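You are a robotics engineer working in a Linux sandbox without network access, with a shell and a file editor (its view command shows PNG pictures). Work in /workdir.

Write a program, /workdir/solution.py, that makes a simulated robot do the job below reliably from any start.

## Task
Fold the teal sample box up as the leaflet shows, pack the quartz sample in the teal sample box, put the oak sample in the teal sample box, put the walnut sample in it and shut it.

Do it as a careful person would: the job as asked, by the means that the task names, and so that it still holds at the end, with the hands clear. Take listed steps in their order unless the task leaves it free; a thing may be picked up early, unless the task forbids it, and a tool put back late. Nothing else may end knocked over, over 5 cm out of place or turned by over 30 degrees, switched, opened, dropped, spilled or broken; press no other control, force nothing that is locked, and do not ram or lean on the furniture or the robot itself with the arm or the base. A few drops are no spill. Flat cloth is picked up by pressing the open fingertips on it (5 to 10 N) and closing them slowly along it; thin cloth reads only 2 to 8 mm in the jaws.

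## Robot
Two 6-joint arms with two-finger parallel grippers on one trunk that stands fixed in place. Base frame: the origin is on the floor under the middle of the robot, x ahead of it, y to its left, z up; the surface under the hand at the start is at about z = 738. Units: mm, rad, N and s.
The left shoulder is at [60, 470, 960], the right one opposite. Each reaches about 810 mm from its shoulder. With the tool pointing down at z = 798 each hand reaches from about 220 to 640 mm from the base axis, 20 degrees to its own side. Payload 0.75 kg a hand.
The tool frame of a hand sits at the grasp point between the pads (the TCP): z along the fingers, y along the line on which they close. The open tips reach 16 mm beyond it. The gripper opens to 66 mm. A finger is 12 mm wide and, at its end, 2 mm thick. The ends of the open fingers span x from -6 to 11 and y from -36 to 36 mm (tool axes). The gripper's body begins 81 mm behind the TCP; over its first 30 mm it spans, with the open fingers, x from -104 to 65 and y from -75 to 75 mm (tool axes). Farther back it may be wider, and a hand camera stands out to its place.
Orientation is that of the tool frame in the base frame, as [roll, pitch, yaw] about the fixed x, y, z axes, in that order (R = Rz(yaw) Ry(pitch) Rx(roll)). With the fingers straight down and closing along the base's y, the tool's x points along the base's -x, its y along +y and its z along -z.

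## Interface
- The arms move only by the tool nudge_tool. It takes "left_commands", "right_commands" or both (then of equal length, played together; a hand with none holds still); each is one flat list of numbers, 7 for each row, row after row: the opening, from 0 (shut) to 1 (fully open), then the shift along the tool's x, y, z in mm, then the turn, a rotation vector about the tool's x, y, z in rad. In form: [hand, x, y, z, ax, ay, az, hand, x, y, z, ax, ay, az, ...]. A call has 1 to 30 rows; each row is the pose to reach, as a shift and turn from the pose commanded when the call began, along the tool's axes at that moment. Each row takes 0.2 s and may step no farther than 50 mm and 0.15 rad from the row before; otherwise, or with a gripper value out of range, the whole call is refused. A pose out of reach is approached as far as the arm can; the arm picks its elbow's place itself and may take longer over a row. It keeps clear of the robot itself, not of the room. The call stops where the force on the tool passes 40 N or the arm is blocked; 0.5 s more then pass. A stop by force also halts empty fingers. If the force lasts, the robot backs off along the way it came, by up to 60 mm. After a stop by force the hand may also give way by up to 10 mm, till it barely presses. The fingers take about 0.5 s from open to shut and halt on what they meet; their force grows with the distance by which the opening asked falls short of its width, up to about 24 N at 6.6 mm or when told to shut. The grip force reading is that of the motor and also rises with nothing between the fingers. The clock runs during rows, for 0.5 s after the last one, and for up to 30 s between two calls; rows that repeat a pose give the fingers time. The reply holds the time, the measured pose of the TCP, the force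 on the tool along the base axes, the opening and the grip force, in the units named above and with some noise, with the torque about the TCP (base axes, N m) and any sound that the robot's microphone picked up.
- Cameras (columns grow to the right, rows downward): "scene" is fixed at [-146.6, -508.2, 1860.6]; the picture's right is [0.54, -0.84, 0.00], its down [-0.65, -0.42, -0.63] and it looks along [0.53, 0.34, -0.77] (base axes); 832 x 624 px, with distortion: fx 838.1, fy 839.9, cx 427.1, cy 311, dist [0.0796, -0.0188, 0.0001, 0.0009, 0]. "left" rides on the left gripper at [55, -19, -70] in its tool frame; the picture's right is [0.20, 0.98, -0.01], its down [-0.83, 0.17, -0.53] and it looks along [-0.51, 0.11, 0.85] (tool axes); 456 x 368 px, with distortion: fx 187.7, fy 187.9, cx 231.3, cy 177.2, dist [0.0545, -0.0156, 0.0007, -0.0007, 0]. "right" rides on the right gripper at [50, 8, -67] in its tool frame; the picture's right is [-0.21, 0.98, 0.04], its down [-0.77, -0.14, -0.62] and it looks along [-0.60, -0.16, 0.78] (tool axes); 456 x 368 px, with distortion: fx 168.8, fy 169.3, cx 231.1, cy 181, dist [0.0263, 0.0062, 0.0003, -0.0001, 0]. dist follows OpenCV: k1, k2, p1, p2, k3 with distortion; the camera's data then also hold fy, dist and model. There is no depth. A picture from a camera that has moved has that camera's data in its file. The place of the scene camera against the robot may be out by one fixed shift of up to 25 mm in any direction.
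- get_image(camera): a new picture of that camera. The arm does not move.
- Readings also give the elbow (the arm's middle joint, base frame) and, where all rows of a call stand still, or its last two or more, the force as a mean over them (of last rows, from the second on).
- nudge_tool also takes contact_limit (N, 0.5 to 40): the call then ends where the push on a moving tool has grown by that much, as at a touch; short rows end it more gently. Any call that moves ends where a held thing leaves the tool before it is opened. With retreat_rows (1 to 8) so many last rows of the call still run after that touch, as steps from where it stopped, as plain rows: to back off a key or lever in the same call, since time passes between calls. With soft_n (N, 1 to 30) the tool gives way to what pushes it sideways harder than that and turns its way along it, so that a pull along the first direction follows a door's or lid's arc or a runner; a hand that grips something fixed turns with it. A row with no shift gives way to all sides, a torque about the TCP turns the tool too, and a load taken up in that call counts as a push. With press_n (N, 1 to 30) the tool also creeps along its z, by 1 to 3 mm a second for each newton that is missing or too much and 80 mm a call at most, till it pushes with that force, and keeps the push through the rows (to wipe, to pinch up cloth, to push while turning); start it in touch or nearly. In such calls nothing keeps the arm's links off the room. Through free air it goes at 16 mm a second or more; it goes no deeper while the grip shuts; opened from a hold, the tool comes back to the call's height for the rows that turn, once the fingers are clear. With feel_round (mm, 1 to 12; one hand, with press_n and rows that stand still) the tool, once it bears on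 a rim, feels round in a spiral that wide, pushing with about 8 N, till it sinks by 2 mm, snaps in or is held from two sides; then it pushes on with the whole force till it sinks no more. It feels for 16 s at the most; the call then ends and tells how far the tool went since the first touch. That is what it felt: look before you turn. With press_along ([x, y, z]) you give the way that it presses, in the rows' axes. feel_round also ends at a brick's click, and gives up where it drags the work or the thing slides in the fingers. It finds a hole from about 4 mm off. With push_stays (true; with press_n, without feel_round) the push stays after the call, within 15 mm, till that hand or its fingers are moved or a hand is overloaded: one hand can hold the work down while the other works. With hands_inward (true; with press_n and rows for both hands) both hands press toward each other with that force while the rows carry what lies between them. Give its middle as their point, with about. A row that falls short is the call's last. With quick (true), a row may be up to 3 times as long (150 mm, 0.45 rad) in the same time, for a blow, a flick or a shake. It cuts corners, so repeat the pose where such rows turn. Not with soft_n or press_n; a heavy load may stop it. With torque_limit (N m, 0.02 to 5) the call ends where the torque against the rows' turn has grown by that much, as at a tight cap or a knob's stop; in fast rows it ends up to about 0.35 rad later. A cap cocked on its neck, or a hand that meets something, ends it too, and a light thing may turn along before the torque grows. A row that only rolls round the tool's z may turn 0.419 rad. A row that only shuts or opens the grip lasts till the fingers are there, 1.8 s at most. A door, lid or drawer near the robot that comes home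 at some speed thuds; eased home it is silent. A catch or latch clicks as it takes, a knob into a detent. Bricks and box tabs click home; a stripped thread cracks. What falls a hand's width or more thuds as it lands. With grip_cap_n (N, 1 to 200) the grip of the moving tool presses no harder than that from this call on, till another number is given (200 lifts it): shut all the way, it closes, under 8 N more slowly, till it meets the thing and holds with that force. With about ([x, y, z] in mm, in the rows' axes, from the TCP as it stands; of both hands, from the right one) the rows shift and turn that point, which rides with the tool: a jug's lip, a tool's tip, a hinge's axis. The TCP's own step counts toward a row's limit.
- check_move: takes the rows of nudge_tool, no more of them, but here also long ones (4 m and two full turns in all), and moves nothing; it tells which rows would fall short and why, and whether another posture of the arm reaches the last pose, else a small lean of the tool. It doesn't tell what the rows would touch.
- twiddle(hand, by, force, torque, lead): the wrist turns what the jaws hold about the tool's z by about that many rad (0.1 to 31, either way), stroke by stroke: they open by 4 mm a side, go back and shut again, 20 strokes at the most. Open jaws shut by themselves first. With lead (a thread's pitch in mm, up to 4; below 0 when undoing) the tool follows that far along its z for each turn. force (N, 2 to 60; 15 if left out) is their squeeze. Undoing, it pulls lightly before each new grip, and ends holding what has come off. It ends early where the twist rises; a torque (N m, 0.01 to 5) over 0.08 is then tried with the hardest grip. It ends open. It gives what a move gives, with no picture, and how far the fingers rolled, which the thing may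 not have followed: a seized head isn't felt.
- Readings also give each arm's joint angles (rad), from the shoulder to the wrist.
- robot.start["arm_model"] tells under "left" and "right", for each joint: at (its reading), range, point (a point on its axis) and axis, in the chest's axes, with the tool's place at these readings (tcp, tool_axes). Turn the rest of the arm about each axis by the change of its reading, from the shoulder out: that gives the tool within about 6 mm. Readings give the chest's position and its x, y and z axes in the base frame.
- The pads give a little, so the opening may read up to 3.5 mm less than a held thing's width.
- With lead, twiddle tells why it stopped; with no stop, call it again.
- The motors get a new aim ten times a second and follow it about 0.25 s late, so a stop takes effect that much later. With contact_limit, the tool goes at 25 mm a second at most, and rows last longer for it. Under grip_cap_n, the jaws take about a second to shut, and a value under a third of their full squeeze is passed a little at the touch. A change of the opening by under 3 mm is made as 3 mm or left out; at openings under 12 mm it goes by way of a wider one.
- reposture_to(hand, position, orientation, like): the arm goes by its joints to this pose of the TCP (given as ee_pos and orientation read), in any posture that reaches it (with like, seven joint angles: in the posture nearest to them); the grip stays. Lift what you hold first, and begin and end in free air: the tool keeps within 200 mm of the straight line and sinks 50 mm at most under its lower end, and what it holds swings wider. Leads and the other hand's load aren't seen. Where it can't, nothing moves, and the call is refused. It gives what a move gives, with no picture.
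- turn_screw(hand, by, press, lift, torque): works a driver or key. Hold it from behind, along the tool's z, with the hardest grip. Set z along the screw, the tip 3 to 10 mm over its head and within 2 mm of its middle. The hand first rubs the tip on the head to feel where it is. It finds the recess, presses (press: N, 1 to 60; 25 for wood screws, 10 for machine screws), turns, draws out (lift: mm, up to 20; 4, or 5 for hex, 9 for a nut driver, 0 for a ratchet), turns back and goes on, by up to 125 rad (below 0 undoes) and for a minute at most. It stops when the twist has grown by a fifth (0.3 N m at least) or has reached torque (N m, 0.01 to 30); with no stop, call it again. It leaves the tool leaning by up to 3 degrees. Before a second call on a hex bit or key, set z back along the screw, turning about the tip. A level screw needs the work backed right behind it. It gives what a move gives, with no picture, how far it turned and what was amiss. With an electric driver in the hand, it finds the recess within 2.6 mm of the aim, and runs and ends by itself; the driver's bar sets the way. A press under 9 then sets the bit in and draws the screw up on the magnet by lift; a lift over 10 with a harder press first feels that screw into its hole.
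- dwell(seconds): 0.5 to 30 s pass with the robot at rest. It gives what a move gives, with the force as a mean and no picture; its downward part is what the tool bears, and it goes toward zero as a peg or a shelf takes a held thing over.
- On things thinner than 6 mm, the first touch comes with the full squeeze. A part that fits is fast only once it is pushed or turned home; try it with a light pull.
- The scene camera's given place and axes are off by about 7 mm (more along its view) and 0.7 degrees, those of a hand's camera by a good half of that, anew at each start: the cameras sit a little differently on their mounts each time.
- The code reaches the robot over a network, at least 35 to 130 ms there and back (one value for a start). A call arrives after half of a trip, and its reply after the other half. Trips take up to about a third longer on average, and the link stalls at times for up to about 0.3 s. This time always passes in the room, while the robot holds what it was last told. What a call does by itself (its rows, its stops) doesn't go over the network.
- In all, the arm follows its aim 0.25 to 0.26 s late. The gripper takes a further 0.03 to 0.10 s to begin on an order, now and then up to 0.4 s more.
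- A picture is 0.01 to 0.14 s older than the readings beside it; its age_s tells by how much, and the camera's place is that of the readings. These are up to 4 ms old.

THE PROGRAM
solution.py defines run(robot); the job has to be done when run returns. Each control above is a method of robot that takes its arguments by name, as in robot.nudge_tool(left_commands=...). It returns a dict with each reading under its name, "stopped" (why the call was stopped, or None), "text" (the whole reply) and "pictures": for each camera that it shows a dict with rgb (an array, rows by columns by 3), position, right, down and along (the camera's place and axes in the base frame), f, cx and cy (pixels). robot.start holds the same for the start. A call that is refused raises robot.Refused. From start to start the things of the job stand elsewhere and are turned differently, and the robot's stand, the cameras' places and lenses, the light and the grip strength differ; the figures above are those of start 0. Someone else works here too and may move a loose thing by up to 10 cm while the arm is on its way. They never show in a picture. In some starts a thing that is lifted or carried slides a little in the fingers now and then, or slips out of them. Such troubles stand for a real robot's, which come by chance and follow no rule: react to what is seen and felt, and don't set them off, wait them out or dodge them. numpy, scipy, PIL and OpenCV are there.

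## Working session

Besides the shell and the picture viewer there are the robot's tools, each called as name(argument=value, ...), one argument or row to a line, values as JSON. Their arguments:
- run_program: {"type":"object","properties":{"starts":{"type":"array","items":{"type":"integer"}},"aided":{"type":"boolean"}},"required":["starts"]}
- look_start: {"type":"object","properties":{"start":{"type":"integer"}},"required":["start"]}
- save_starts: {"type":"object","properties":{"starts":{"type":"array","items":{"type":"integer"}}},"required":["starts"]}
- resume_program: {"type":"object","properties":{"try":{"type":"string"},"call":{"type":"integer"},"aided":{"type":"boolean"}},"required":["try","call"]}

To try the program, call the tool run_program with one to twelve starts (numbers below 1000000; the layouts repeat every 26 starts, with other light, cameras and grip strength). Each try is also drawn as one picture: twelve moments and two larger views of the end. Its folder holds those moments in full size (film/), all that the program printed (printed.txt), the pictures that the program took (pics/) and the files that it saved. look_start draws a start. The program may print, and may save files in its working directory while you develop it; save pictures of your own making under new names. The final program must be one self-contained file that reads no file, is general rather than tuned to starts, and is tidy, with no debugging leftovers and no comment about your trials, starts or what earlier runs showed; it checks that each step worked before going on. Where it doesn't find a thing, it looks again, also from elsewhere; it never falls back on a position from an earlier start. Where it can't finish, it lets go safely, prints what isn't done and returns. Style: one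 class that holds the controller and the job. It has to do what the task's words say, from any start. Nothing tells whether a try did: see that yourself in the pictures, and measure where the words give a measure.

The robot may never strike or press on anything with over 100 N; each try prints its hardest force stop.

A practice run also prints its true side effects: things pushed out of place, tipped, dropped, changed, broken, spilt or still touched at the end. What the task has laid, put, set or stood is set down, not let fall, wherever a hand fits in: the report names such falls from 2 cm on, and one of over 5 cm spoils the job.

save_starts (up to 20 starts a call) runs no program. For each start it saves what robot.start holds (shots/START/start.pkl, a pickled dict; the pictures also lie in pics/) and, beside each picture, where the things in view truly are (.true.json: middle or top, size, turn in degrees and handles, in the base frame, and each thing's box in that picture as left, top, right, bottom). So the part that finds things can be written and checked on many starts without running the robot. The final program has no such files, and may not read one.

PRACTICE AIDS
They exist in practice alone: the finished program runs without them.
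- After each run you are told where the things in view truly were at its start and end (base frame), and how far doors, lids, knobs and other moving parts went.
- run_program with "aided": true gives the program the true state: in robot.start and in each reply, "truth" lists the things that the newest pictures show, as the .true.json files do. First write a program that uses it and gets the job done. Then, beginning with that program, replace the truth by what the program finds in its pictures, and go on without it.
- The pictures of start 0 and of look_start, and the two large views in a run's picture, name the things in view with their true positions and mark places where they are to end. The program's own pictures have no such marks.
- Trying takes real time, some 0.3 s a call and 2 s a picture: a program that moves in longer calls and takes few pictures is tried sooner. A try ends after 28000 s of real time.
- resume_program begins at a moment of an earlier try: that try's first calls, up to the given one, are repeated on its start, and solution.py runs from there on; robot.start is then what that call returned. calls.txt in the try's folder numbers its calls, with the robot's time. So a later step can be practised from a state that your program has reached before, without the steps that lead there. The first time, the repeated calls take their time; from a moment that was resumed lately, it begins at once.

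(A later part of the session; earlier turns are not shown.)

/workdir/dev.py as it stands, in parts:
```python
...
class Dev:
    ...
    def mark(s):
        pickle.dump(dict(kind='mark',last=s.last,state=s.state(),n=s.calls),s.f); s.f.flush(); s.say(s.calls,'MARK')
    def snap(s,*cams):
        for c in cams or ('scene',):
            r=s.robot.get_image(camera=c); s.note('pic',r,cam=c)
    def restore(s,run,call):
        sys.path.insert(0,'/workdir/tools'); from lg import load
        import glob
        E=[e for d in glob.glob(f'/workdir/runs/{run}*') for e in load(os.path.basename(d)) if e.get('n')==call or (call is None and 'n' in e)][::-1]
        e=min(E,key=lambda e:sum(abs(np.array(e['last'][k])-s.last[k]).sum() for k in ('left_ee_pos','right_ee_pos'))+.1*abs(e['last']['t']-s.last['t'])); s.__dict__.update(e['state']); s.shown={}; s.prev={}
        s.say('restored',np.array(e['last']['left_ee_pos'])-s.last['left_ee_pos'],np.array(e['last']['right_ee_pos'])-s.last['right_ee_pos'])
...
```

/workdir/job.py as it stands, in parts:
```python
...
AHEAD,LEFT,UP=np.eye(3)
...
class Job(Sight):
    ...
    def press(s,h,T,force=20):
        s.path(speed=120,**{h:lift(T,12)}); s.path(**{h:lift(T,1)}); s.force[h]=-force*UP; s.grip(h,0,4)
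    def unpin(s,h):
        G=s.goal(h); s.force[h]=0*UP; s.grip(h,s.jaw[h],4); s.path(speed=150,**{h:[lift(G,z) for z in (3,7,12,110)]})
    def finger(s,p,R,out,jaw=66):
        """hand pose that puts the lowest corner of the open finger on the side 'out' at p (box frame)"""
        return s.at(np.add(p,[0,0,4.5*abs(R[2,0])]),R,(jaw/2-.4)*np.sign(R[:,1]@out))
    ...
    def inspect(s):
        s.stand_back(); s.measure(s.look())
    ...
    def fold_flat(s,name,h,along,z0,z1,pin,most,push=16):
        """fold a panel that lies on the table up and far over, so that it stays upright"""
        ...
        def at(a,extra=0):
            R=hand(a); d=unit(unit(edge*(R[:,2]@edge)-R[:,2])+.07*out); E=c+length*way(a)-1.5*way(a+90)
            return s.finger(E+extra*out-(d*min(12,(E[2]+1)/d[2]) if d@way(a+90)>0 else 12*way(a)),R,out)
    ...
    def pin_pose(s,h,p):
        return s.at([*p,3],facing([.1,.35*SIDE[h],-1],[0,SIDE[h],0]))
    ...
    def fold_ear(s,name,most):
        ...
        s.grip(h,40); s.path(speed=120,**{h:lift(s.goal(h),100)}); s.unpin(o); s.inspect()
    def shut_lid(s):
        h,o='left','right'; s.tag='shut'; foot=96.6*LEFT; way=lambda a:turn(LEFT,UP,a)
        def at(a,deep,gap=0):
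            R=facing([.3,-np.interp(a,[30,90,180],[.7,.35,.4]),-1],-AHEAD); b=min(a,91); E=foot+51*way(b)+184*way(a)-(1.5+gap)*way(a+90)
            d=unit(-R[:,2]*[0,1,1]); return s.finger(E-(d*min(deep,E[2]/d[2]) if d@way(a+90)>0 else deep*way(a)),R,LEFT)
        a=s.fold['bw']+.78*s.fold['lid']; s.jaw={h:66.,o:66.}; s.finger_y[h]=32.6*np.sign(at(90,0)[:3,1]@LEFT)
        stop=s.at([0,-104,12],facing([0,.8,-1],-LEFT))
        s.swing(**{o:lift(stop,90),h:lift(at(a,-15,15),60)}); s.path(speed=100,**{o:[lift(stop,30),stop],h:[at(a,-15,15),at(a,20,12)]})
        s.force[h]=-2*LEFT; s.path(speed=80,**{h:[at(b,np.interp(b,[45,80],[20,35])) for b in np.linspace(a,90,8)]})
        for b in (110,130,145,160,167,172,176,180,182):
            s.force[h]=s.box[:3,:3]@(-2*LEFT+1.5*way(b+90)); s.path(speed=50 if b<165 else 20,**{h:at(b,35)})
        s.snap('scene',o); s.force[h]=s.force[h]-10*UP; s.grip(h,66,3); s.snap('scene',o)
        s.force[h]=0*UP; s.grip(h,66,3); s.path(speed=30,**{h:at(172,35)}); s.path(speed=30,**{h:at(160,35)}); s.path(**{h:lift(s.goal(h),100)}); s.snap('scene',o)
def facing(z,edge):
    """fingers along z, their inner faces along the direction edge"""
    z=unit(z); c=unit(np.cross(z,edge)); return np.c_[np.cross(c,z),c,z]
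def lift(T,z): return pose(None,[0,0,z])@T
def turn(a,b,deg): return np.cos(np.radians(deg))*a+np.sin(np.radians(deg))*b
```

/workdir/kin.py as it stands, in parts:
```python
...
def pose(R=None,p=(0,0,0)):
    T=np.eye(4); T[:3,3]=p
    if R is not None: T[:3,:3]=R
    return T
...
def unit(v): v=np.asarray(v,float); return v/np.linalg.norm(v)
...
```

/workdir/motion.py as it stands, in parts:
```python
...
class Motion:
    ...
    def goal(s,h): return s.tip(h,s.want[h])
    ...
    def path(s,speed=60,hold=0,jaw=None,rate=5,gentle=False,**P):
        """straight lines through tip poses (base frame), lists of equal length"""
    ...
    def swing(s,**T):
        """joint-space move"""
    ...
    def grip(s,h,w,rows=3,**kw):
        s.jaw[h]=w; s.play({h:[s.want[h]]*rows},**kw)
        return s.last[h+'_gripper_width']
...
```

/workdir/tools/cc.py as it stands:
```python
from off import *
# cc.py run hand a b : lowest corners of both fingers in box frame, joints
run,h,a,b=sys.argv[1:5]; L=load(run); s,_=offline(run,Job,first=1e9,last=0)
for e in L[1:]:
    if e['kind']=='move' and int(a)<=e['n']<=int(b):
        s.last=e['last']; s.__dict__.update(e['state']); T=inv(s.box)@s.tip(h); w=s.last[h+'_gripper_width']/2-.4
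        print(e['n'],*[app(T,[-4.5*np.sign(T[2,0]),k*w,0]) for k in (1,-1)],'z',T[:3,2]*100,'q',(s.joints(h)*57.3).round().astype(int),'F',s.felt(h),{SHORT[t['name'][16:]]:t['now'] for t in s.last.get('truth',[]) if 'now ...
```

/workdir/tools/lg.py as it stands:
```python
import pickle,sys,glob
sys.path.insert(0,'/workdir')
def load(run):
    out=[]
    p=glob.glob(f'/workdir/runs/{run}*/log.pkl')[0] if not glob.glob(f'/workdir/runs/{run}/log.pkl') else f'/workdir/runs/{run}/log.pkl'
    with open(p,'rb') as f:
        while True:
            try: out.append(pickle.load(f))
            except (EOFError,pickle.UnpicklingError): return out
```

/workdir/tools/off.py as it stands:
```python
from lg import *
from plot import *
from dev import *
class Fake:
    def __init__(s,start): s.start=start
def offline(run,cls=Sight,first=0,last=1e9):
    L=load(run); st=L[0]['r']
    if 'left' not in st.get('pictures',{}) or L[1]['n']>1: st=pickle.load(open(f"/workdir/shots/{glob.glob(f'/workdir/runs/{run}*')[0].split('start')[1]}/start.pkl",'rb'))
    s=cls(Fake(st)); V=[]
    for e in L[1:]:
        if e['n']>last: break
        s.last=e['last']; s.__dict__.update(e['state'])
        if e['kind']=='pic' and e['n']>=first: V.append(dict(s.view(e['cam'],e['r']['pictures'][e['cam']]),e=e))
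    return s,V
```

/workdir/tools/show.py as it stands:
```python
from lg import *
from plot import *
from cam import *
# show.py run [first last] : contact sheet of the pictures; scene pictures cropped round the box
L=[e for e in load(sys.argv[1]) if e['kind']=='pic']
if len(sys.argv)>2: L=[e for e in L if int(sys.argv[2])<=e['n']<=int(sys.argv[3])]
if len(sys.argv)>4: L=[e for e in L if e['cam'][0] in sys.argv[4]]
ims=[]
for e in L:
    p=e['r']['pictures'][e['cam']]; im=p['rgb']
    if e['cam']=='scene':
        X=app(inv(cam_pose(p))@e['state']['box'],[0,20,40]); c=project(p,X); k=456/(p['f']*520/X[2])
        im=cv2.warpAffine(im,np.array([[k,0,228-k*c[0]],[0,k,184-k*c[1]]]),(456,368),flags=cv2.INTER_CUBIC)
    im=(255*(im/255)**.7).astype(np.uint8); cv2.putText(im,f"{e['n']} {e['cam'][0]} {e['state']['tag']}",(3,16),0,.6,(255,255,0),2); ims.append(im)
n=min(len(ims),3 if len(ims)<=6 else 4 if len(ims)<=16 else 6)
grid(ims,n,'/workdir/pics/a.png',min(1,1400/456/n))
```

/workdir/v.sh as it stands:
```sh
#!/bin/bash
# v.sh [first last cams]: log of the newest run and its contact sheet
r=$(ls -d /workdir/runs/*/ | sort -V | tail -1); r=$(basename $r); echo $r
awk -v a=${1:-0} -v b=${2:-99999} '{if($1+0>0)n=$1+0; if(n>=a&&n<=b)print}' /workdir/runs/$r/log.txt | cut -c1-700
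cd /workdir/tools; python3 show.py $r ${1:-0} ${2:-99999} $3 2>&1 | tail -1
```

```bash
cd /workdir/tools; python3 cc.py 058_start19 left 700 706; python3 cc.py 058_start19 right 700 706; cat ../kin.py
```

```text
700 [ -7.8 318.9  96.7] [  0.8 267.8 135.8] z [ 21.2 -57.1 -79.3] q [ 13  11 122  56  40 -16] F [-0.6  1.4 -1.7] {}
701 [ -5.3 336.9  92.7] [ -5.1 283.8 130.1] z [ 23.6 -55.9 -79.5] q [ 11  10 125  57  39 -27] F [ 2.3  0.6 -0.5] {}
702 [ -4.7 318.    6. ] [ -4.1 264.2  42.4] z [ 20.9 -54.6 -81.1] q [ 14  25 124  74  31 -46] F [-0.3  0.  -2.9] {}
703 [  4.2 112.1 198.4] [  3.3  50.5 219.9] z [ 28.2 -32.  -90.4] q [47 23 78  1 55 50] F [-7.6  0.4  5.1] {}
704 [ 31.8  87.  188.5] [ 29.9  24.3 206.7] z [ 30.8 -27.4 -91.1] q [48 32 65 -3 60 52] F [-20.5   3.   -1.7] {}
705 [ 34.3  43.1 160.2] [ 32.  -19.8 177.9] z [ 30.5 -26.9 -91.4] q [51 42 53 -4 63 54] F [-16.9   1.6 -10.1] {}
706 [ 75.4  46.8 154.3] [ 74.9  -8.5 188.4] z [ 36.7 -49.1 -79. ] q [45 37 66  9 41 47] F [  4.1  -4.2 -11.1] {}
700 [-34.9 -99.1 110.3] [  27.  -114.5   98.1] z [  0.   62.  -78.5] q [ 31  24 103  52  44 -74] F [ 3.6  3.1 -5. ] {}
701 [ -32.1 -107.8   99.7] [  32.9 -108.    99.6] z [  0.1  62.5 -78. ] q [ 30  25 103  53  44 -93] F [ 3.8  3.4 -6.1] {}
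702 [ -31.4 -108.3   11.1] [  33.6 -108.    10.4] z [ -1.   60.8 -79.4] q [  30   37  103   62   38 -107] F [11.1 11.3 -9. ] {}
703 [ -22.9 -115.6    9.5] [  42.1 -116.8    9.4] z [  1.   60.6 -79.5] q [  29   37  103   63   37 -107] F [ 4.4  8.7 -4.5] {}
704 [ -10.5 -133.5    4. ] [  54.4 -136.9    3.9] z [  3.   59.4 -80.4] q [  27   37  103   62   37 -107] F [ 4.3 16.   0.3] {}
705 [  -9.1 -137.     2.6] [  55.8 -140.6    2.6] z [  3.3  59.1 -80.6] q [  26   37  103   62   37 -107] F [ 4.  16.9  1.8] {}
706 [   8.2 -155.2    3.8] [  72.6 -164.     2.7] z [  6.6  59.  -80.4] q [  23   37  103   62   37 -106] F [ 1.4  1.1 -7.7] {}
import numpy as np
from scipy.spatial.transform import Rotation as Rot
SIDE={'left':-1.0,'right':1.0}
SHOULDER={'left':np.array([60.,470.,960.]),'right':np.array([60.,-470.,960.])}
UPPER=np.hypot(59.55,300.); KNEE=np.arctan2(59.55,300.); FORE=300.; HAND=199.7
QLO=np.array([-3.054,-1.815,0.035,-3.054,-1.832,-3.054]); QHI=np.array([3.054,1.2217,3.106,3.054,2.199,3.054])
def rx(a): c,s=np.cos(a),np.sin(a); return np.array([[1,0,0],[0,c,-s],[0,s,c]])
def ry(a): c,s=np.cos(a),np.sin(a); return np.array([[c,0,s],[0,1,0],[-s,0,c]])
def rz(a): c,s=np.cos(a),np.sin(a); return np.array([[c,-s,0],[s,c,0],[0,0,1]])
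def pose(R=None,p=(0,0,0)):
    T=np.eye(4); T[:3,3]=p
    if R is not None: T[:3,:3]=R
    return T
def inv(T): return pose(T[:3,:3].T,-T[:3,:3].T@T[:3,3])
def app(T,P): return np.asarray(P,float)@T[:3,:3].T+T[:3,3]
def unit(v): v=np.asarray(v,float); return v/np.linalg.norm(v)
def rotvec(R): return Rot.from_matrix(R).as_rotvec()
def rotmat(v): return Rot.from_rotvec(v).as_matrix()
def chain(h,q):
    s=SIDE[h]; S=SHOULDER[h]
    R0=rz(s*q[0]); R1=R0@ry(q[1]); E=S+R1@[59.55,0,300.]
    R2=R1@ry(q[2]); W=E+R2[:,2]*FORE; R3=R2@rz(s*q[3]); R4=R3@ry(q[4]); R5=R4@rz(s*q[5])
    P=np.array([S,S,E,W,W,W]); A=np.array([[0,0,s],R0[:,1],R0[:,1],s*R2[:,2],R3[:,1],s*R4[:,2]])
    return pose(R5,W+HAND*R5[:,2]),P,A
def fk(h,q): return chain(h,q)[0]
def jac(h,q,pt=(0,0,0)):
    T,P,A=chain(h,q); return np.vstack([np.cross(A,app(T,pt)-P).T,A.T])
def ik(h,T,near=None):
    """joint angles and by how many mm the wrist falls short"""
    s=SIDE[h]; w=T[:3,3]-HAND*T[:3,2]-SHOULDER[h]
    yaw=np.arctan2(w[1],w[0]); r=np.hypot(w[0],w[1]); d=np.hypot(r,w[2])
    short=d-(UPPER+FORE-1e-6); d=min(d,UPPER+FORE-1e-6)
    bend=np.arccos((d*d-UPPER**2-FORE**2)/(2*UPPER*FORE))
    q1=np.arctan2(r,w[2])-np.arctan2(FORE*np.sin(bend),UPPER+FORE*np.cos(bend))-KNEE; q2=bend+KNEE
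    M=(rz(yaw)@ry(q1+q2)).T@T[:3,:3]
    b=np.arccos(np.clip(M[2,2],-1,1)); a=np.arctan2(M[1,2],M[0,2]); c=np.arctan2(M[2,1],-M[2,0])
    wrap=lambda x:(x+np.pi)%(2*np.pi)-np.pi
    opts=[np.array([s*yaw,q1,q2,s*a,b,s*c]),np.array([s*yaw,q1,q2,s*wrap(a+np.pi),-b,s*wrap(c+np.pi)])]
    q=opts[0] if near is None else min(opts,key=lambda o:np.abs(wrap(o-near)).sum())
    return q,short
def read_pose(r,h): return pose(Rot.from_euler('xyz',r[h+'_orientation']).as_matrix(),r[h+'_ee_pos'])
def read_q(r,h): return np.array(r[h+'_joint angles'])[[0,1,3,4,5,6]]
def tool(az,tilt,roll=0):
    """fingers pointing down, tilted by tilt toward azimuth az; roll about the fingers (deg)"""
    return rz(np.radians(az))@ry(np.pi-np.radians(tilt))@rz(np.radians(roll))
def blend(A,B,u):
    return pose(A[:3,:3]@rotmat(u*rotvec(A[:3,:3].T@B[:3,:3])),A[:3,3]+u*(B[:3,3]-A[:3,3]))
```

View /workdir/runs/058_start19/film.png

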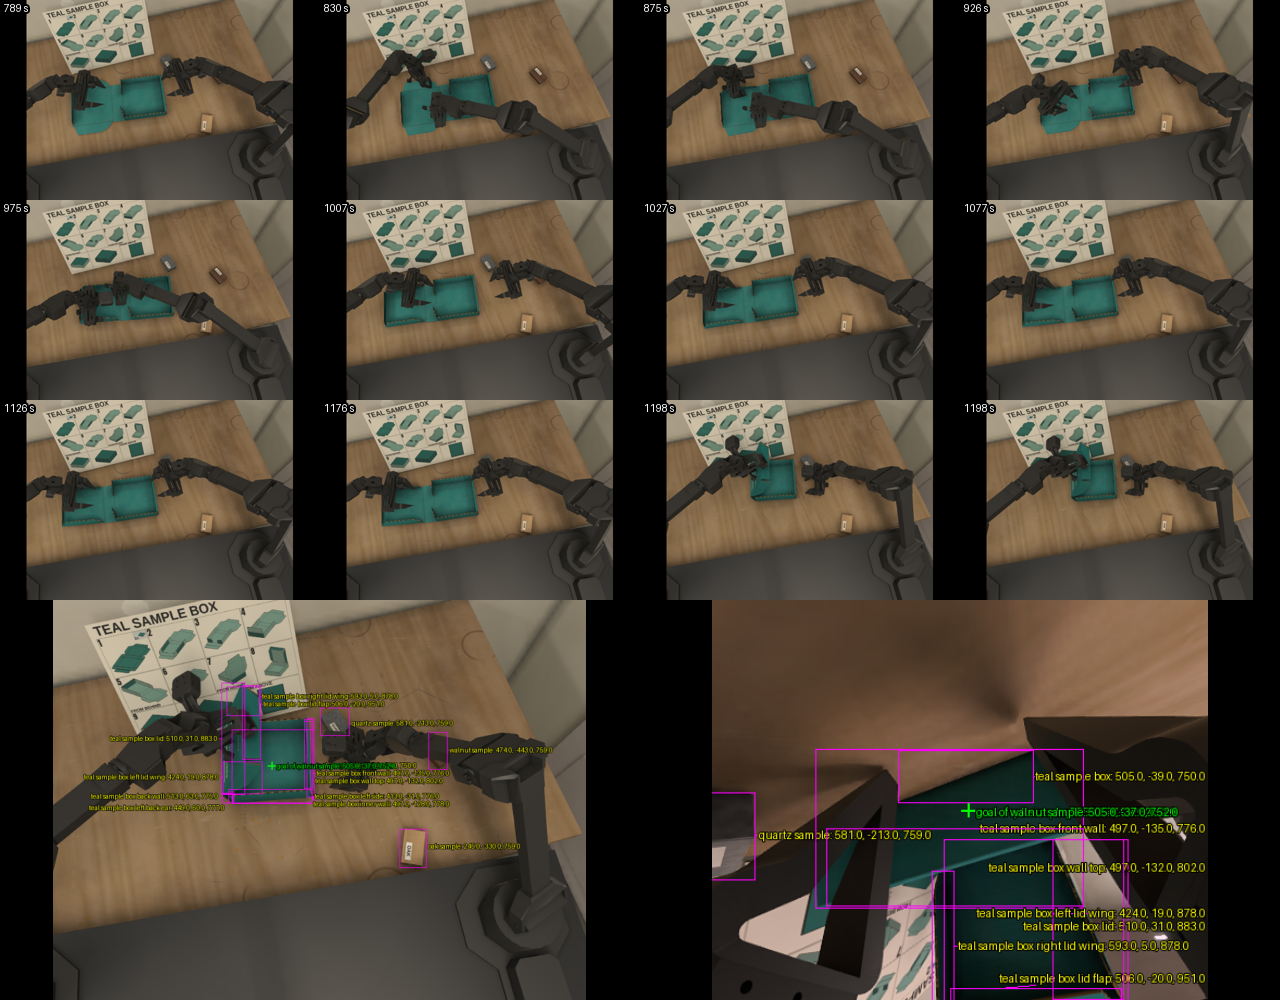

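```bash
cd /workdir
cat > solution.py <<'E'
import sys; sys.path.insert(0,'/workdir')
from dev import *
@guarded
def run(s):
    s.restore('058',624); s.quiet=2
    for n in ('Rbe','Lbe'):
        most=160
        for k in range(3):
            if s.fold[n]<90: most+=1.3*(93-s.fold[n]); s.fold_ear(n,most)
    s.mark()
    s.fold_flat('bw','left',0,(.3,-.24,-.92),(.2,-.2,-1),(0,-30),100,6)
    s.mark(); s.quiet=0
    if s.fold['bw']>5: s.shut_lid()
    s.mark()
E
```

```text
(no output)
```

resume_program(
  try="058_start19",
  call=624,
  aided=true,
)

```text
start 19: the program ran to its end; ended at 1125 s after 51 calls; force stops 0; side effects: none; picture: runs/059_start19/film.png
truly, at the start (base frame, mm): teal sample box middle [288.0, -67.0, 750.0], turned 15.0 degrees; quartz sample middle [581.0, -213.0, 759.0], turned -159.0 degrees; teal sample box inside top [288.0, -65.0, 752.0], turned 15.0 degrees; oak sample middle [245.0, -330.0, 759.0], turned 161.0 degrees; walnut sample middle [474.0, -443.0, 759.0], turned 27.0 degrees; teal sample box right side middle [402.0, -37.0, 750.0], turned to 0.0 degrees (shut 90.0, open 0.0); teal sample box right back ear middle [370.0, 81.0, 750.0], turned to 0.0 degrees (shut 90.0, open 0.0); teal sample box back wall middle [257.0, 51.0, 750.0], turned to -0.0 degrees (shut 90.0, open 0.0); teal sample box right front ear middle [433.0, -156.0, 750.0], turned to -0.0 degrees (shut 90.0, open 0.0); teal sample box front wall middle [319.0, -185.0, 750.0], turned to -0.0 degrees (shut 90.0, open 0.0); teal sample box left side middle [175.0, -97.0, 750.0], turned to 0.0 degrees (shut 90.0, open 0.0); teal sample box right lid wing middle [330.0, 195.0, 750.0], turned to 0.0 degrees (shut 90.0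, open 0.0); teal sample box wall top middle [327.0, -213.0, 750.0], turned to -0.0 degrees (shut 90.0, open 0.0); teal sample box lid middle [227.0, 165.0, 750.0], turned to 0.0 degrees (shut 90.0, open 0.0); teal sample box inner wall middle [334.0, -241.0, 750.0], turned to 0.0 degrees (shut 90.0, open 0.0); teal sample box left front ear middle [206.0, -215.0, 750.0], turned to -0.0 degrees (shut 90.0, open 0.0)
truly, at the end (base frame, mm): teal sample box middle [416.0, -23.0, 750.0], turned -1.0 degrees; quartz sample middle [581.0, -213.0, 759.0], turned -159.0 degrees; teal sample box inside top [416.0, -21.0, 752.0], turned -1.0 degrees; oak sample middle [245.0, -330.0, 759.0], turned 161.0 degrees; walnut sample middle [474.0, -443.0, 759.0], turned 27.0 degrees; teal sample box wall top middle [415.0, -116.0, 802.0], turned to 83.1 degrees (shut 90.0, open 0.0); teal sample box inner wall middle [415.0, -112.0, 777.0], turned to 96.0 degrees (shut 90.0, open 0.0); teal sample box front wall middle [415.0, -119.0, 776.0], turned to 89.5 degrees (shut 90.0, open 0.0); teal sample box left back ear middle [354.0, 71.0, 776.0], turned to 91.4 degrees (shut 90.0, open 0.0); teal sample box left lid wing middle [334.0, 218.0, 781.0], turned to 96.5 degrees (shut 90.0, open 0.0); teal sample box back wall middle [417.0, 100.0, 750.0], turned to -0.0 degrees (shut 90.0, open 0.0); teal sample box lid middle [419.0, 216.0, 761.0], turned to 6.4 degrees (shut 90.0, open 0.0); teal sample box right back ear middle [480.0, 69.0, 776.0], turned to 92.6 degrees (shut 90.0, open 0.0); teal sample box right lid wing middle [503.0, 216.0, 781.0], turned to 97.7 degrees (shut 90.0, open 0.0); teal sample box left side middle [324.0, -21.0, 776.0], turned to 89.6 degrees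 (shut 90.0, open 0.0); teal sample box lid flap middle [420.0, 301.0, 791.0], turned to 100.7 degrees (shut 90.0, open 0.0)
truly, parts that move: teal sample box right side turns from 90 (shut) to 0 (open) degrees: 0 at the start, 0 to 89.2 on the way, 89.2 at the end; teal sample box right back ear turns from 90 (shut) to 0 (open) degrees: 0 at the start, 0 to 169.7 on the way, 92.6 at the end; teal sample box back wall turns from 90 (shut) to 0 (open) degrees: -0 at the start, -0.3 to 0.1 on the way, -0 at the end; teal sample box right front ear turns from 90 (shut) to 0 (open) degrees: -0 at the start, -0 to -0 on the way, -0 at the end; teal sample box front wall turns from 90 (shut) to 0 (open) degrees: -0 at the start, -0 to 89.5 on the way, 89.5 at the end; teal sample box left side turns from 90 (shut) to 0 (open) degrees: 0 at the start, 0 to 89.6 on the way, 89.6 at the end; teal sample box right lid wing turns from 90 (shut) to 0 (open) degrees: 0 at the start, 0 to 97.8 on the way, 97.7 at the end; teal sample box wall top turns from 90 (shut) to 0 (open) degrees: -0 at the start, -0 to 83.2 on the way, 83.1 at the end
```

```bash
cd /workdir && ./v.sh
```

```text
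059_start19
restored [ 0.1 -0.1 -0.1] [-0.5  0.2 -0.1]
625 Rbe L(60 120 87.9|0 -1 0|w0 F0 0 -2) R(93 -25 89.1|1 0 1|w50 F3 4 -8) Rs=89 Rbe=84 wt=83 iw=96 fw=90 Rw=98 Lbe=78 Ls=90 Lw=96
629 Rbe L(73 54 29.9|-1 -2 1|w0 F5 -4 -10) Rbe=170
630 Rbe L(59 117 29.7|1 -1 1|w0 F-2 2 -0) Rbe=93
   fold {'fw': 90, 'wt': 83, 'iw': 96, 'flap': 100, 'Ls': 90, 'Lfe': 90, 'Lbe': 78, 'Lw': 96, 'Rs': 89, 'Rfe': 90, 'Rbe': 93, 'Rw': 98} box [421.2 -26.5 748.7] -0.9
642 Lbe L(-79 53 29.0|1 0 1|w0 F0 0 1) Lbe=172
643 Lbe L(-58 117 28.0|0 -1 0|w0 F-2 3 4) Lbe=92
   fold {'fw': 90, 'wt': 83, 'iw': 96, 'flap': 100, 'Ls': 90, 'Lfe': 90, 'Lbe': 91, 'Lw': 96, 'Rs': 89, 'Rfe': 90, 'Rbe': 93, 'Rw': 98} box [421.8 -25.9 748.7] -1.0
650 MARK
651 bw L(0 308 78.9|0 -1 0|w66 F-2 1 3) R(2 -29 84.1|2 1 1|w0 F4 5 -10) flap=100
659 bw L(14 304 40.4|1 2 -1|w66 F-7 -4 11) lid=6
660 bw L(9 252 151.5|-3 -7 1|w66 F-8 1 11) lid=33
661 bw L(12 275 161.7|0 0 0|w66 F-5 3 4) R(2 -30 5.3|2 0 1|w0 F4 6 -39) lid=5
664 bw L(1 300 26.3|1 8 -2|w66 F8 -11 -12) R(2 -30 5.2|2 0 1|w0 F3 6 -35) flap=103
665 bw L(-6 234 144.7|-6 -10 2|w66 F-3 3 13) flap=101
   fold {'fw': 90, 'wt': 83, 'iw': 96, 'lid': 6, 'flap': 101, 'Ls': 90, 'Lfe': 90, 'Lbe': 91, 'Lw': 96, 'Rs': 89, 'Rfe': 90, 'Rbe': 93, 'Rw': 98} box [422.2 -25.2 748.7] -1.0
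675 MARK
675 MARK
```

```bash
cd /workdir && python3 - <<'E'
t=open('job.py').read()
a=t.index("    def shut_lid(s"); b=t.index("def facing")
new='''    def behind_lid(s,wall,lid,deep,gap=0):
        """left hand's pose with one finger behind the lid's end"""
        way=lambda a:turn(LEFT,UP,a); a=wall+lid; R=facing([.3,-np.interp(a,[30,90,180],[.8,.35,.4]),-1],-AHEAD)
        E=96.6*LEFT+51*way(wall)+184*way(a)-1.5*way(a+90)+gap*LEFT; d=unit(-R[:,2]*[0,1,1])
        return s.finger(E-(d*min(deep,E[2]/d[2]) if d@way(a+90)>0 else deep*way(a)),R,LEFT)
    def raise_back(s,stop):
        h,o='left','right'; s.tag='bw'; wall,lid=s.fold['bw'],s.fold['lid']; at=s.behind_lid
        s.finger_y[h]=32.6*np.sign(at(90,0,0)[:3,1]@LEFT)
        s.swing(**{o:lift(stop,90),h:lift(at(wall,lid,20,80),90)}); s.path(speed=100,**{o:[lift(stop,30),stop],h:[at(wall,lid,20,80),at(wall,lid,20,-2)]})
    def shut_lid(s):
        h,o='left','right'; s.tag='shut'; wall,lid=s.fold['bw'],s.fold['lid']; at=s.behind_lid
        s.jaw={h:66.,o:66.}; s.finger_y[h]=32.6*np.sign(at(90,0,0)[:3,1]@LEFT)
        stop=s.at([0,-104,12],facing([0,.8,-1],-LEFT))
        s.swing(**{o:lift(stop,90),h:lift(at(wall,lid,20,20),80)}); s.path(speed=100,**{o:[lift(stop,30),stop],h:[at(wall,lid,20,20),at(wall,lid,20,-2)]})
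        s.force[h]=-2*LEFT
        for u in (.1,.25,.5,.75,1): s.path(speed=80,**{h:at(wall+u*(91-wall),lid+8,20+8*u)})
        for b in (25,40,55,70,77,82,86,90,92):
            s.force[h]=s.box[:3,:3]@(-2*LEFT+1.5*turn(-LEFT,-UP,b)); s.path(speed=50 if b<75 else 20,**{h:at(91,b-1,28)})
        s.snap('scene',o); s.force[h]=s.force[h]-10*UP; s.grip(h,66,3); s.snap('scene',o)
        s.force[h]=0*UP; s.grip(h,66,3); s.path(speed=30,**{h:at(90,82,28)}); s.path(speed=30,**{h:at(90,70,28)}); s.path(**{h:lift(s.goal(h),100)}); s.snap('scene',o)
'''
open('job.py','w').write(t[:a]+new+t[b:])
E
cat > solution.py <<'E'
import sys; sys.path.insert(0,'/workdir')
from dev import *
@guarded
def run(s):
    s.restore('059',675)
    s.shut_lid()
    s.mark()
E
```

```text
(no output)
```

resume_program(
  try="059_start19",
  call=675,
  aided=true,
)

```text
start 19: the program ran to its end; ended at 1151 s after 13 calls; force stops 0; side effects: sample box front is still touched; sample box lid is still touched; sample box flap is still touched; picture: runs/060_start19/film.png
truly, at the start (base frame, mm): teal sample box middle [288.0, -67.0, 750.0], turned 15.0 degrees; quartz sample middle [581.0, -213.0, 759.0], turned -159.0 degrees; teal sample box inside top [288.0, -65.0, 752.0], turned 15.0 degrees; oak sample middle [245.0, -330.0, 759.0], turned 161.0 degrees; walnut sample middle [474.0, -443.0, 759.0], turned 27.0 degrees; teal sample box right side middle [402.0, -37.0, 750.0], turned to 0.0 degrees (shut 90.0, open 0.0); teal sample box right back ear middle [370.0, 81.0, 750.0], turned to 0.0 degrees (shut 90.0, open 0.0); teal sample box back wall middle [257.0, 51.0, 750.0], turned to -0.0 degrees (shut 90.0, open 0.0); teal sample box right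 front ear middle [433.0, -156.0, 750.0], turned to -0.0 degrees (shut 90.0, open 0.0); teal sample box front wall middle [319.0, -185.0, 750.0], turned to -0.0 degrees (shut 90.0, open 0.0); teal sample box left side middle [175.0, -97.0, 750.0], turned to 0.0 degrees (shut 90.0, open 0.0); teal sample box right lid wing middle [330.0, 195.0, 750.0], turned to 0.0 degrees (shut 90.0, open 0.0); teal sample box wall top middle [327.0, -213.0, 750.0], turned to -0.0 degrees (shut 90.0, open 0.0); teal sample box lid middle [227.0, 165.0, 750.0], turned to 0.0 degrees (shut 90.0, open 0.0); teal sample box inner wall middle [334.0, -241.0, 750.0], turned to 0.0 degrees (shut 90.0, open 0.0); teal sample box left front ear middle [206.0, -215.0, 750.0], turned to -0.0 degrees (shut 90.0, open 0.0)
truly, at the end (base frame, mm): teal sample box middle [479.0, -76.0, 750.0], turned -8.0 degrees; quartz sample middle [581.0, -214.0, 759.0], turned -158.0 degrees; teal sample box inside top [479.0, -74.0, 752.0], turned -8.0 degrees; oak sample middle [245.0, -330.0, 759.0], turned 161.0 degrees; walnut sample middle [474.0, -443.0, 759.0], turned 27.0 degrees; teal sample box front wall middle [466.0, -171.0, 776.0], turned to 89.5 degrees (shut 90.0, open 0.0); teal sample box inner wall middle [467.0, -164.0, 777.0], turned to 96.8 degrees (shut 90.0, open 0.0); teal sample box lid flap middle [486.0, -27.0, 962.0], turned to 133.3 degrees (shut 90.0, open 0.0); teal sample box wall top middle [467.0, -168.0, 802.0], turned to 82.3 degrees (shut 90.0, open 0.0); teal sample box lid middle [490.0, 5.0, 890.0], turned to 19.9 degrees (shut 90.0, open 0.0); teal sample box left lid wing middle [403.0, -3.0, 889.0], turned to 96.4 degrees (shut 90.0, open 0.0); teal sample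 box right lid wing middle [571.0, -26.0, 889.0], turned to 97.6 degrees (shut 90.0, open 0.0); teal sample box left side middle [388.0, -63.0, 776.0], turned to 89.3 degrees (shut 90.0, open 0.0); teal sample box right side middle [570.0, -88.0, 776.0], turned to 88.9 degrees (shut 90.0, open 0.0); teal sample box back wall middle [492.0, 23.0, 776.0], turned to 83.3 degrees (shut 90.0, open 0.0); teal sample box left back ear middle [428.0, 22.0, 776.0], turned to 95.8 degrees (shut 90.0, open 0.0)
truly, parts that move: teal sample box right side turns from 90 (shut) to 0 (open) degrees: 0 at the start, 0 to 89.2 on the way, 88.9 at the end; teal sample box right back ear turns from 90 (shut) to 0 (open) degrees: 0 at the start, 0 to 169.7 on the way, 92.5 at the end; teal sample box back wall turns from 90 (shut) to 0 (open) degrees: -0 at the start, -0.3 to 91.5 on the way, 83.3 at the end; teal sample box right front ear turns from 90 (shut) to 0 (open) degrees: -0 at the start, -0 to -0 on the way, -0 at the end; teal sample box front wall turns from 90 (shut) to 0 (open) degrees: -0 at the start, -0 to 90.5 on the way, 89.5 at the end; teal sample box left side turns from 90 (shut) to 0 (open) degrees: 0 at the start, 0 to 89.6 on the way, 89.3 at the end; teal sample box right lid wing turns from 90 (shut) to 0 (open) degrees: 0 at the start, 0 to 97.7 on the way, 97.6 at the end; teal sample box wall top turns from 90 (shut) to 0 (open) degrees: -0 at the start, -0 to 83.1 on the way, 82.3 at the end
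```

```bash
cd /workdir && ./v.sh
```

```text
060_start19
restored [ 0.1 -0.1  0.1] [-0.1  0.2  0.2]
676 shut L(0 294 109.8|-1 -1 0|w66 F1 1 -1) R(-2 -105 107.1|2 -2 0|w66 F6 7 -8) wt=83 flap=101 fw=90 iw=96 lid=6 Rw=98 Lw=96 Ls=90 Rs=89 Lbe=91
677 shut L(0 311 104.8|0 -1 0|w66 F2 0 1) R(2 -105 101.5|2 -1 -1|w66 F1 1 -6) Rbe=93
678 shut L(-1 290 24.9|-1 -1 0|w66 F7 -3 -3) R(1 -104 12.9|1 0 1|w66 F8 9 -10) by=2
679 shut L(-4 274 86.4|-3 -4 1|w66 F3 -2 2) R(1 -104 12.1|1 0 0|w66 F5 6 -9) lid=18 bw=2 bz=5 tilt=3
680 shut L(-3 249 133.3|-2 -4 0|w66 F-1 0 3) lid=23 bw=5 bz=13 tilt=7
681 shut L(-5 183 192.5|-4 -4 0|w66 F-4 2 -3) bz=36 tilt=22
682 shut L(-1 107 218.0|-1 0 0|w66 F0 -2 -0) R(5 -108 11.1|5 -4 -1|w66 F4 7 -8) lid=38 flap=112 bw=22 bx=4 by=-4
683 shut L(-1 25 213.0|-1 0 -2|w66 F-1 -1 1) flap=127 lid=17 bw=76 bx=8 bz=31 tilt=17
684 shut L(-4 -1 204.4|-3 -1 -1|w66 F-4 2 1) R(3 -107 10.8|3 -3 -1|w66 F3 5 -6) flap=132 lid=13 bw=88 bx=2 bz=29
685 shut L(17 -15 181.4|17 19 -3|w66 F-9 0 -8) R(17 -123 8.5|17 -19 -3|w66 F3 13 -3) lid=19 bw=91 Lbe=109 bx=22 by=-19 bz=19 tilt=11
686 shut L(60 0 162.6|59 56 -1|w66 F-37 17 22) R(34 -147 6.8|34 -43 -5|w66 F6 24 -6) lid=14 Lbe=118 bx=61 by=-44 bz=0 byaw=-5 tilt=0
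687 shut L(61 -6 170.1|0 0 0|w66 F3 -3 -10) R(47 -168 3.7|0 0 0|w66 F2 2 -8) flap=135 lid=11 Lbe=110 bx=58 by=-64 byaw=-6 !stopped in row 3 (left hand): the arm was blocked (hand on something outside); the commanded pose is now the measured one
9999 EXC Halt('stopped in row 3 (left hand): the arm was blocked (hand on something outside); the commanded pose is now the measured one') [('run', 6), ('shut_lid', 147), ('path', 122), ('play', 102)]
```

```bash
cd /workdir && python3 - <<'E'
t=open('job.py').read()
a=t.index("    def behind_lid(s"); b=t.index("def facing")
new='''    def behind_lid(s,wall,lid,deep,gap=0):
        """left hand's pose with one finger behind the lid's end"""
        way=lambda a:turn(LEFT,UP,a); a=wall+lid; R=facing([np.interp(a,[30,90,180],[.3,.1,.3]),-np.interp(a,[20,90,180],[.8,.15,.4]),-1],-AHEAD)
        E=96.6*LEFT+51*way(wall)+184*way(a)-1.5*way(a+90)+gap*LEFT; d=unit(-R[:,2]*[0,1,1])
        return s.finger(E-(d*min(deep,E[2]/d[2]) if d@way(a+90)>0 else deep*way(a)),R,LEFT)
    def raise_back(s):
        h,o='left','right'; s.tag='bw'; wall,lid=s.fold['bw'],s.fold['lid']; at=s.behind_lid
        s.jaw={h:66.,o:0.}; s.finger_y[h]=32.6*np.sign(at(90,0,0)[:3,1]@LEFT); P=s.pin_pose(o,(0,-30))
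        s.swing(**{o:lift(P,90),h:lift(at(wall,lid,20,20),80)}); s.press(o,P,15); s.path(speed=100,**{h:[at(wall,lid,20,20),at(wall,lid,20,-2)]})
        s.force[h]=-2*LEFT
        for u in (.1,.25,.5,.75,1): s.path(speed=80,**{h:at(wall+u*(91-wall),lid+8,20+8*u)})
    def shut_lid(s):
        h,o='left','right'; s.tag='shut'; at=s.behind_lid
        P=s.at([-40,-94,54],facing([.2,.8,-1],-LEFT)); s.unpin(o); s.path(right=lift(P,70)@pose(P[:3,:3].T@s.goal(o)[:3,:3])); s.swing(right=lift(P,50)); s.press(o,P,12)
        for b in (25,40,55,70,77,82,86,90,92):
            s.force[h]=s.box[:3,:3]@(-2*LEFT+1.5*turn(-LEFT,-UP,b)); s.path(speed=50 if b<75 else 20,**{h:at(91,b-1,28)})
        s.snap('scene',o); s.force[h]=s.force[h]-10*UP; s.grip(h,66,3); s.snap('scene',o)
        s.force[h]=0*UP; s.grip(h,66,3); s.path(speed=30,**{h:at(90,82,28)}); s.path(speed=30,**{h:at(90,70,28)}); s.path(**{h:lift(s.goal(h),100)}); s.snap('scene',o)
'''
open('job.py','w').write(t[:a]+new+t[b:])
E
cat > solution.py <<'E'
import sys; sys.path.insert(0,'/workdir')
from dev import *
@guarded
def run(s):
    s.restore('059',675)
    s.raise_back(); s.mark(); s.shut_lid()
    s.mark()
E
```

```text
(no output)
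```

resume_program(
  try="059_start19",
  call=675,
  aided=true,
)

```text
start 19: the program ran to its end; ended at 1191 s after 38 calls; force stops 0; side effects: none; picture: runs/061_start19/film.png
truly, at the start (base frame, mm): teal sample box middle [288.0, -67.0, 750.0], turned 15.0 degrees; quartz sample middle [581.0, -213.0, 759.0], turned -159.0 degrees; teal sample box inside top [288.0, -65.0, 752.0], turned 15.0 degrees; oak sample middle [245.0, -330.0, 759.0], turned 161.0 degrees; walnut sample middle [474.0, -443.0, 759.0], turned 27.0 degrees; teal sample box right side middle [402.0, -37.0, 750.0], turned to 0.0 degrees (shut 90.0, open 0.0); teal sample box right back ear middle [370.0, 81.0, 750.0], turned to 0.0 degrees (shut 90.0, open 0.0); teal sample box back wall middle [257.0, 51.0, 750.0], turned to -0.0 degrees (shut 90.0, open 0.0); teal sample box right front ear middle [433.0, -156.0, 750.0], turned to -0.0 degrees (shut 90.0, open 0.0); teal sample box front wall middle [319.0, -185.0, 750.0], turned to -0.0 degrees (shut 90.0, open 0.0); teal sample box left side middle [175.0, -97.0, 750.0], turned to 0.0 degrees (shut 90.0, open 0.0); teal sample box right lid wing middle [330.0, 195.0, 750.0], turned to 0.0 degrees (shut 90.0, open 0.0); teal sample box wall top middle [327.0, -213.0, 750.0], turned to -0.0 degrees (shut 90.0, open 0.0); teal sample box lid middle [227.0, 165.0, 750.0], turned to 0.0 degrees (shut 90.0, open 0.0); teal sample box inner wall middle [334.0, -241.0, 750.0], turned to 0.0 degrees (shut 90.0, open 0.0); teal sample box left front ear middle [206.0, -215.0, 750.0], turned to -0.0 degrees (shut 90.0, open 0.0)
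truly, at the end (base frame, mm): teal sample box middle [438.0, -301.0, 750.0], turned 7.0 degrees; quartz sample middle [581.0, -213.0, 759.0], turned -159.0 degrees; oak sample middle [245.0, -330.0, 759.0], turned 161.0 degrees; walnut sample middle [474.0, -443.0, 759.0], turned 27.0 degrees; teal sample box left lid wing middle [329.0, -98.0, 832.0], turned to 96.5 degrees (shut 90.0, open 0.0); teal sample box lid middle [412.0, -80.0, 814.0], turned to 17.5 degrees (shut 90.0, open 0.0); teal sample box back wall middle [424.0, -181.0, 757.0], turned to 15.5 degrees (shut 90.0, open 0.0); teal sample box left back ear middle [364.0, -216.0, 776.0], turned to 90.8 degrees (shut 90.0, open 0.0); teal sample box lid flap middle [405.0, -17.0, 880.0], turned to 96.8 degrees (shut 90.0, open 0.0); teal sample box right lid wing middle [497.0, -78.0, 832.0], turned to 97.6 degrees (shut 90.0, open 0.0); teal sample box right back ear middle [490.0, -203.0, 776.0], turned to 92.1 degrees (shut 90.0, open 0.0); teal sample box left side middle [347.0, -312.0, 776.0], turned to 89.6 degrees (shut 90.0, open 0.0); teal sample box right side middle [529.0, -291.0, 776.0], turned to 89.2 degrees (shut 90.0, open 0.0); teal sample box inner wall middle [448.0, -391.0, 777.0], turned to 96.0 degrees (shut 90.0, open 0.0); teal sample box wall top middle [448.0, -394.0, 802.0], turned to 83.1 degrees (shut 90.0, open 0.0); teal sample box front wall middle [449.0, -398.0, 776.0], turned to 89.5 degrees (shut 90.0, open 0.0)
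truly, parts that move: teal sample box right side turns from 90 (shut) to 0 (open) degrees: 0 at the start, 0 to 89.2 on the way, 89.2 at the end; teal sample box right back ear turns from 90 (shut) to 0 (open) degrees: 0 at the start, 0 to 92.6 on the way, 92.1 at the end; teal sample box back wall turns from 90 (shut) to 0 (open) degrees: -0 at the start, -0 to 20.8 on the way, 15.5 at the end; teal sample box right front ear turns from 90 (shut) to 0 (open) degrees: -0 at the start, -0 to -0 on the way, -0 at the end; teal sample box front wall turns from 90 (shut) to 0 (open) degrees: -0 at the start, -0 to 89.5 on the way, 89.5 at the end; teal sample box left side turns from 90 (shut) to 0 (open) degrees: 0 at the start, 0 to 89.6 on the way, 89.6 at the end; teal sample box right lid wing turns from 90 (shut) to 0 (open) degrees: 0 at the start, 0 to 97.7 on the way, 97.6 at the end; teal sample box wall top turns from 90 (shut) to 0 (open) degrees: -0 at the start, -0 to 83.1 on the way, 83.1 at the end
```

```bash
cd /workdir && ./v.sh
```

```text
061_start19
restored [ 0.2 -0.1  0. ] [0.1 0.2 0.1]
676 bw L(0 312 104.4|0 0 0|w66 F-1 1 2) R(2 -31 93.6|2 -1 1|w0 F5 7 -13) flap=101 wt=83 iw=96 fw=90 Ls=90 Rs=89 lid=6 Rw=98 Lw=96 Rbe=93 Lbe=91
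677 bw R(0 -32 15.7|0 -2 1|w0 F5 7 -16)
678 bw R(0 -32 5.8|0 -2 2|w0 F5 7 -15)
679 bw R(1 -32 5.1|1 -2 1|w0 F3 5 -27)
680 bw L(-1 290 23.5|-2 -1 -1|w66 F3 -1 0)
681 bw L(-4 275 84.7|-3 -4 0|w66 F3 -2 3) lid=20
682 bw L(-4 249 130.2|-3 -4 -1|w66 F-1 1 3) lid=30
683 bw L(-5 183 186.7|-4 -4 -1|w66 F1 -1 2) lid=39
684 bw L(-5 101 210.6|-5 -4 -2|w66 F-1 1 3) lid=48
685 bw L(-5 20 208.1|-5 -4 -1|w66 F-1 1 4) lid=56
685 MARK
686 shut L(-6 20 208.5|-5 -4 -1|w66 F0 0 1) R(1 -31 5.1|1 -1 1|w0 F5 7 -13)
687 shut R(4 -31 117.4|4 -1 3|w0 F-2 -2 6) lid=50 bx=2 by=-38
688 shut L(-7 18 208.5|-7 -6 -1|w66 F0 0 0) R(-38 -95 125.5|2 -1 1|w0 F0 1 0) lid=24 bw=21 bx=12 by=-219 byaw=3
689 shut R(-45 -87 111.7|2 -1 2|w0 F1 1 -2)
690 shut R(-38 -95 106.0|2 -1 2|w0 F0 0 1)
691 shut R(-39 -96 68.1|1 -2 2|w0 F9 13 -16)
692 shut R(-39 -95 56.0|1 -1 1|w0 F11 15 -15)
693 shut R(-40 -97 48.1|0 -3 -7|w0 F-1 1 -13)
694 shut L(-11 -8 198.5|-11 -8 -3|w66 F0 1 1)
695 shut L(-11 -43 178.8|-11 -8 -2|w66 F2 -3 -4)
696 shut L(-6 -69 159.3|-7 -8 5|w66 F3 -4 -9)
697 shut L(-5 -82 121.9|-6 -4 -2|w66 F3 -4 -5) bw=19 flap=106 by=-223
698 shut L(-6 -88 109.2|-7 -6 2|w66 F1 -2 -0) bw=17 flap=111 by=-240 bz=4 tilt=3
699 shut L(-6 -89 88.3|-7 -4 -5|w66 F0 0 -5) flap=113 bx=17 by=-254 bz=10 byaw=4 tilt=8
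700 shut L(-5 -92 79.4|-8 -4 -2|w66 F-3 4 1) lid=22 bx=19 by=-261 bz=13 tilt=10
701 shut L(-2 -95 67.2|-6 -6 -2|w66 F3 -4 -9) flap=111 bx=23 by=-269 bz=16 byaw=7 tilt=12
702 shut L(-2 -94 62.0|-6 -6 -2|w66 F3 -5 -10) flap=108 by=-271 bz=18 tilt=14
705 shut L(-4 -90 45.6|-9 -1 -18|w66 F0 0 -5) lid=18 by=-274 bz=27 tilt=16
708 shut L(-1 -88 44.5|-5 0 -19|w66 F0 1 2) flap=100
709 shut L(0 -86 93.5|-1 -2 0|w66 F2 -2 1) flap=97 bx=26 by=-278 bz=11 tilt=6
710 shut L(0 -78 127.5|-1 -1 3|w66 F0 -1 1) bz=4 tilt=2
711 shut L(-2 -77 226.4|-3 -1 1|w66 F-4 7 7) bz=0 tilt=0
713 MARK
```

```bash
cd /workdir/tools; ls ../runs/061_start19/film; python3 cc.py 061_start19 left 680 689 lid bw; python3 - <<'E'
from lg import load
for e in load('061_start19'):
    if e.get('n') in (685,687,688) and e['kind']=='move':
        print(e['n'],e['r']['t'])
        for t in e['r']['truth']:
            if t['name'][16:] in ('','lid','back wall','lid flap'): print({k:v for k,v in t.items() if k in('name','centre','now','pivot')})
E
```

```text
00_1125s.png
01_1125s.png
02_1181s.png
03_1181s.png
04_1181s.png
05_1182s.png
06_1182s.png
07_1191s.png
08_1191s.png
09_1191s.png
10_1191s.png
11_1191s.png
680 [ -5.9 314.8   2.6] [ -5.8 263.6  43. ] z [ 21.  -60.6 -76.7] q [ 12  26 125  81  35 -54] F [ 3.5 -1.5  0.1] {'lid': 6.7}
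681 [ -7.4 299.3  63.3] [ -8.4 248.7 104.4] z [ 24.1 -61.4 -75.1] q [ 15  16 126  73  35 -41] F [ 2.8 -2.4  3.4] {'lid': 20.4}
682 [ -7.4 274.5 110.1] [ -9.2 221.7 148.4] z [ 24.6 -57.5 -78.1] q [ 21  10 121  56  35 -18] F [-1.3  0.7  2.6] {'lid': 29.5}
683 [ -8.4 212.4 171.7] [ -9.9 153.7 200.1] z [ 18.  -43.2 -88.4] q [ 33  11 102  22  47  24] F [ 1.  -0.9  1.8] {'lid': 39.0}
684 [ -8.8 133.  202.1] [-10.1  69.8 218. ] z [ 13.3 -24.4 -96.1] q [45 25 73  5 69 45] F [-1.4  1.1  3.3] {'lid': 48.4}
685 [ -9.3  51.9 200.1] [-10.3 -11.6 214.7] z [ 14.7 -22.4 -96.3] q [52 40 47  2 79 53] F [-1.4  1.2  3.6] {'lid': 55.5}
686 [ -9.6  51.2 200.6] [-10.7 -12.3 215.1] z [ 14.8 -22.2 -96.4] q [52 40 47  2 79 54] F [-0.1 -0.2  0.5] {'lid': 55.5}
687 [-10.1  50.7 200.7] [-11.3 -12.8 215.2] z [ 14.9 -22.2 -96.4] q [52 40 47  1 79 54] F [-0.   0.   0.1] {'lid': 50.2}
688 [-11.   49.9 200.6] [-12.3 -13.6 215.1] z [ 14.9 -22.2 -96.4] q [52 40 47  1 79 54] F [-0.   0.4  0. ] {'lid': 23.7, 'bw': 20.8}
689 [-11.   49.9 200.6] [-12.3 -13.6 215.1] z [ 14.8 -22.2 -96.4] q [52 40 47  1 79 54] F [ 0.   0.3 -0.2] {'lid': 23.7, 'bw': 20.8}
685 1143.8
{'name': 'teal sample box', 'centre': [416.0, -22.0, 750.0]}
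{'name': 'quartz sample', 'centre': [581.0, -213.0, 759.0]}
{'name': 'oak sample', 'centre': [245.0, -330.0, 759.0]}
{'name': 'walnut sample', 'centre': [474.0, -443.0, 759.0]}
{'name': 'teal sample box lid flap', 'centre': [417.0, 7.0, 948.0], 'pivot': [417.0, 24.0, 961.0], 'now': 100.7}
{'name': 'teal sample box lid', 'centre': [417.0, 62.0, 878.0], 'pivot': [418.0, 101.0, 794.0], 'now': 55.5}
687 1147.5
{'name': 'teal sample box', 'centre': [417.0, -60.0, 750.0]}
{'name': 'quartz sample', 'centre': [581.0, -213.0, 759.0]}
{'name': 'oak sample', 'centre': [245.0, -330.0, 759.0]}
{'name': 'walnut sample', 'centre': [474.0, -443.0, 759.0]}
{'name': 'teal sample box lid flap', 'centre': [417.0, 4.0, 960.0], 'pivot': [417.0, 23.0, 969.0], 'now': 100.7}
{'name': 'teal sample box lid', 'centre': [417.0, 45.0, 880.0], 'pivot': [417.0, 67.0, 791.0], 'now': 50.2}
688 1149.5
{'name': 'teal sample box', 'centre': [425.0, -242.0, 750.0]}
{'name': 'quartz sample', 'centre': [581.0, -213.0, 759.0]}
{'name': 'oak sample', 'centre': [245.0, -330.0, 759.0]}
{'name': 'walnut sample', 'centre': [474.0, -443.0, 759.0]}
{'name': 'teal sample box lid flap', 'centre': [416.0, 15.0, 909.0], 'pivot': [416.0, 33.0, 897.0], 'now': 100.7}
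{'name': 'teal sample box lid', 'centre': [418.0, -32.0, 833.0], 'pivot': [420.0, -98.0, 768.0], 'now': 23.7}
{'name': 'teal sample box back wall', 'centre': [421.0, -122.0, 760.0], 'pivot': [422.0, -146.0, 750.0], 'now': 20.8}
```

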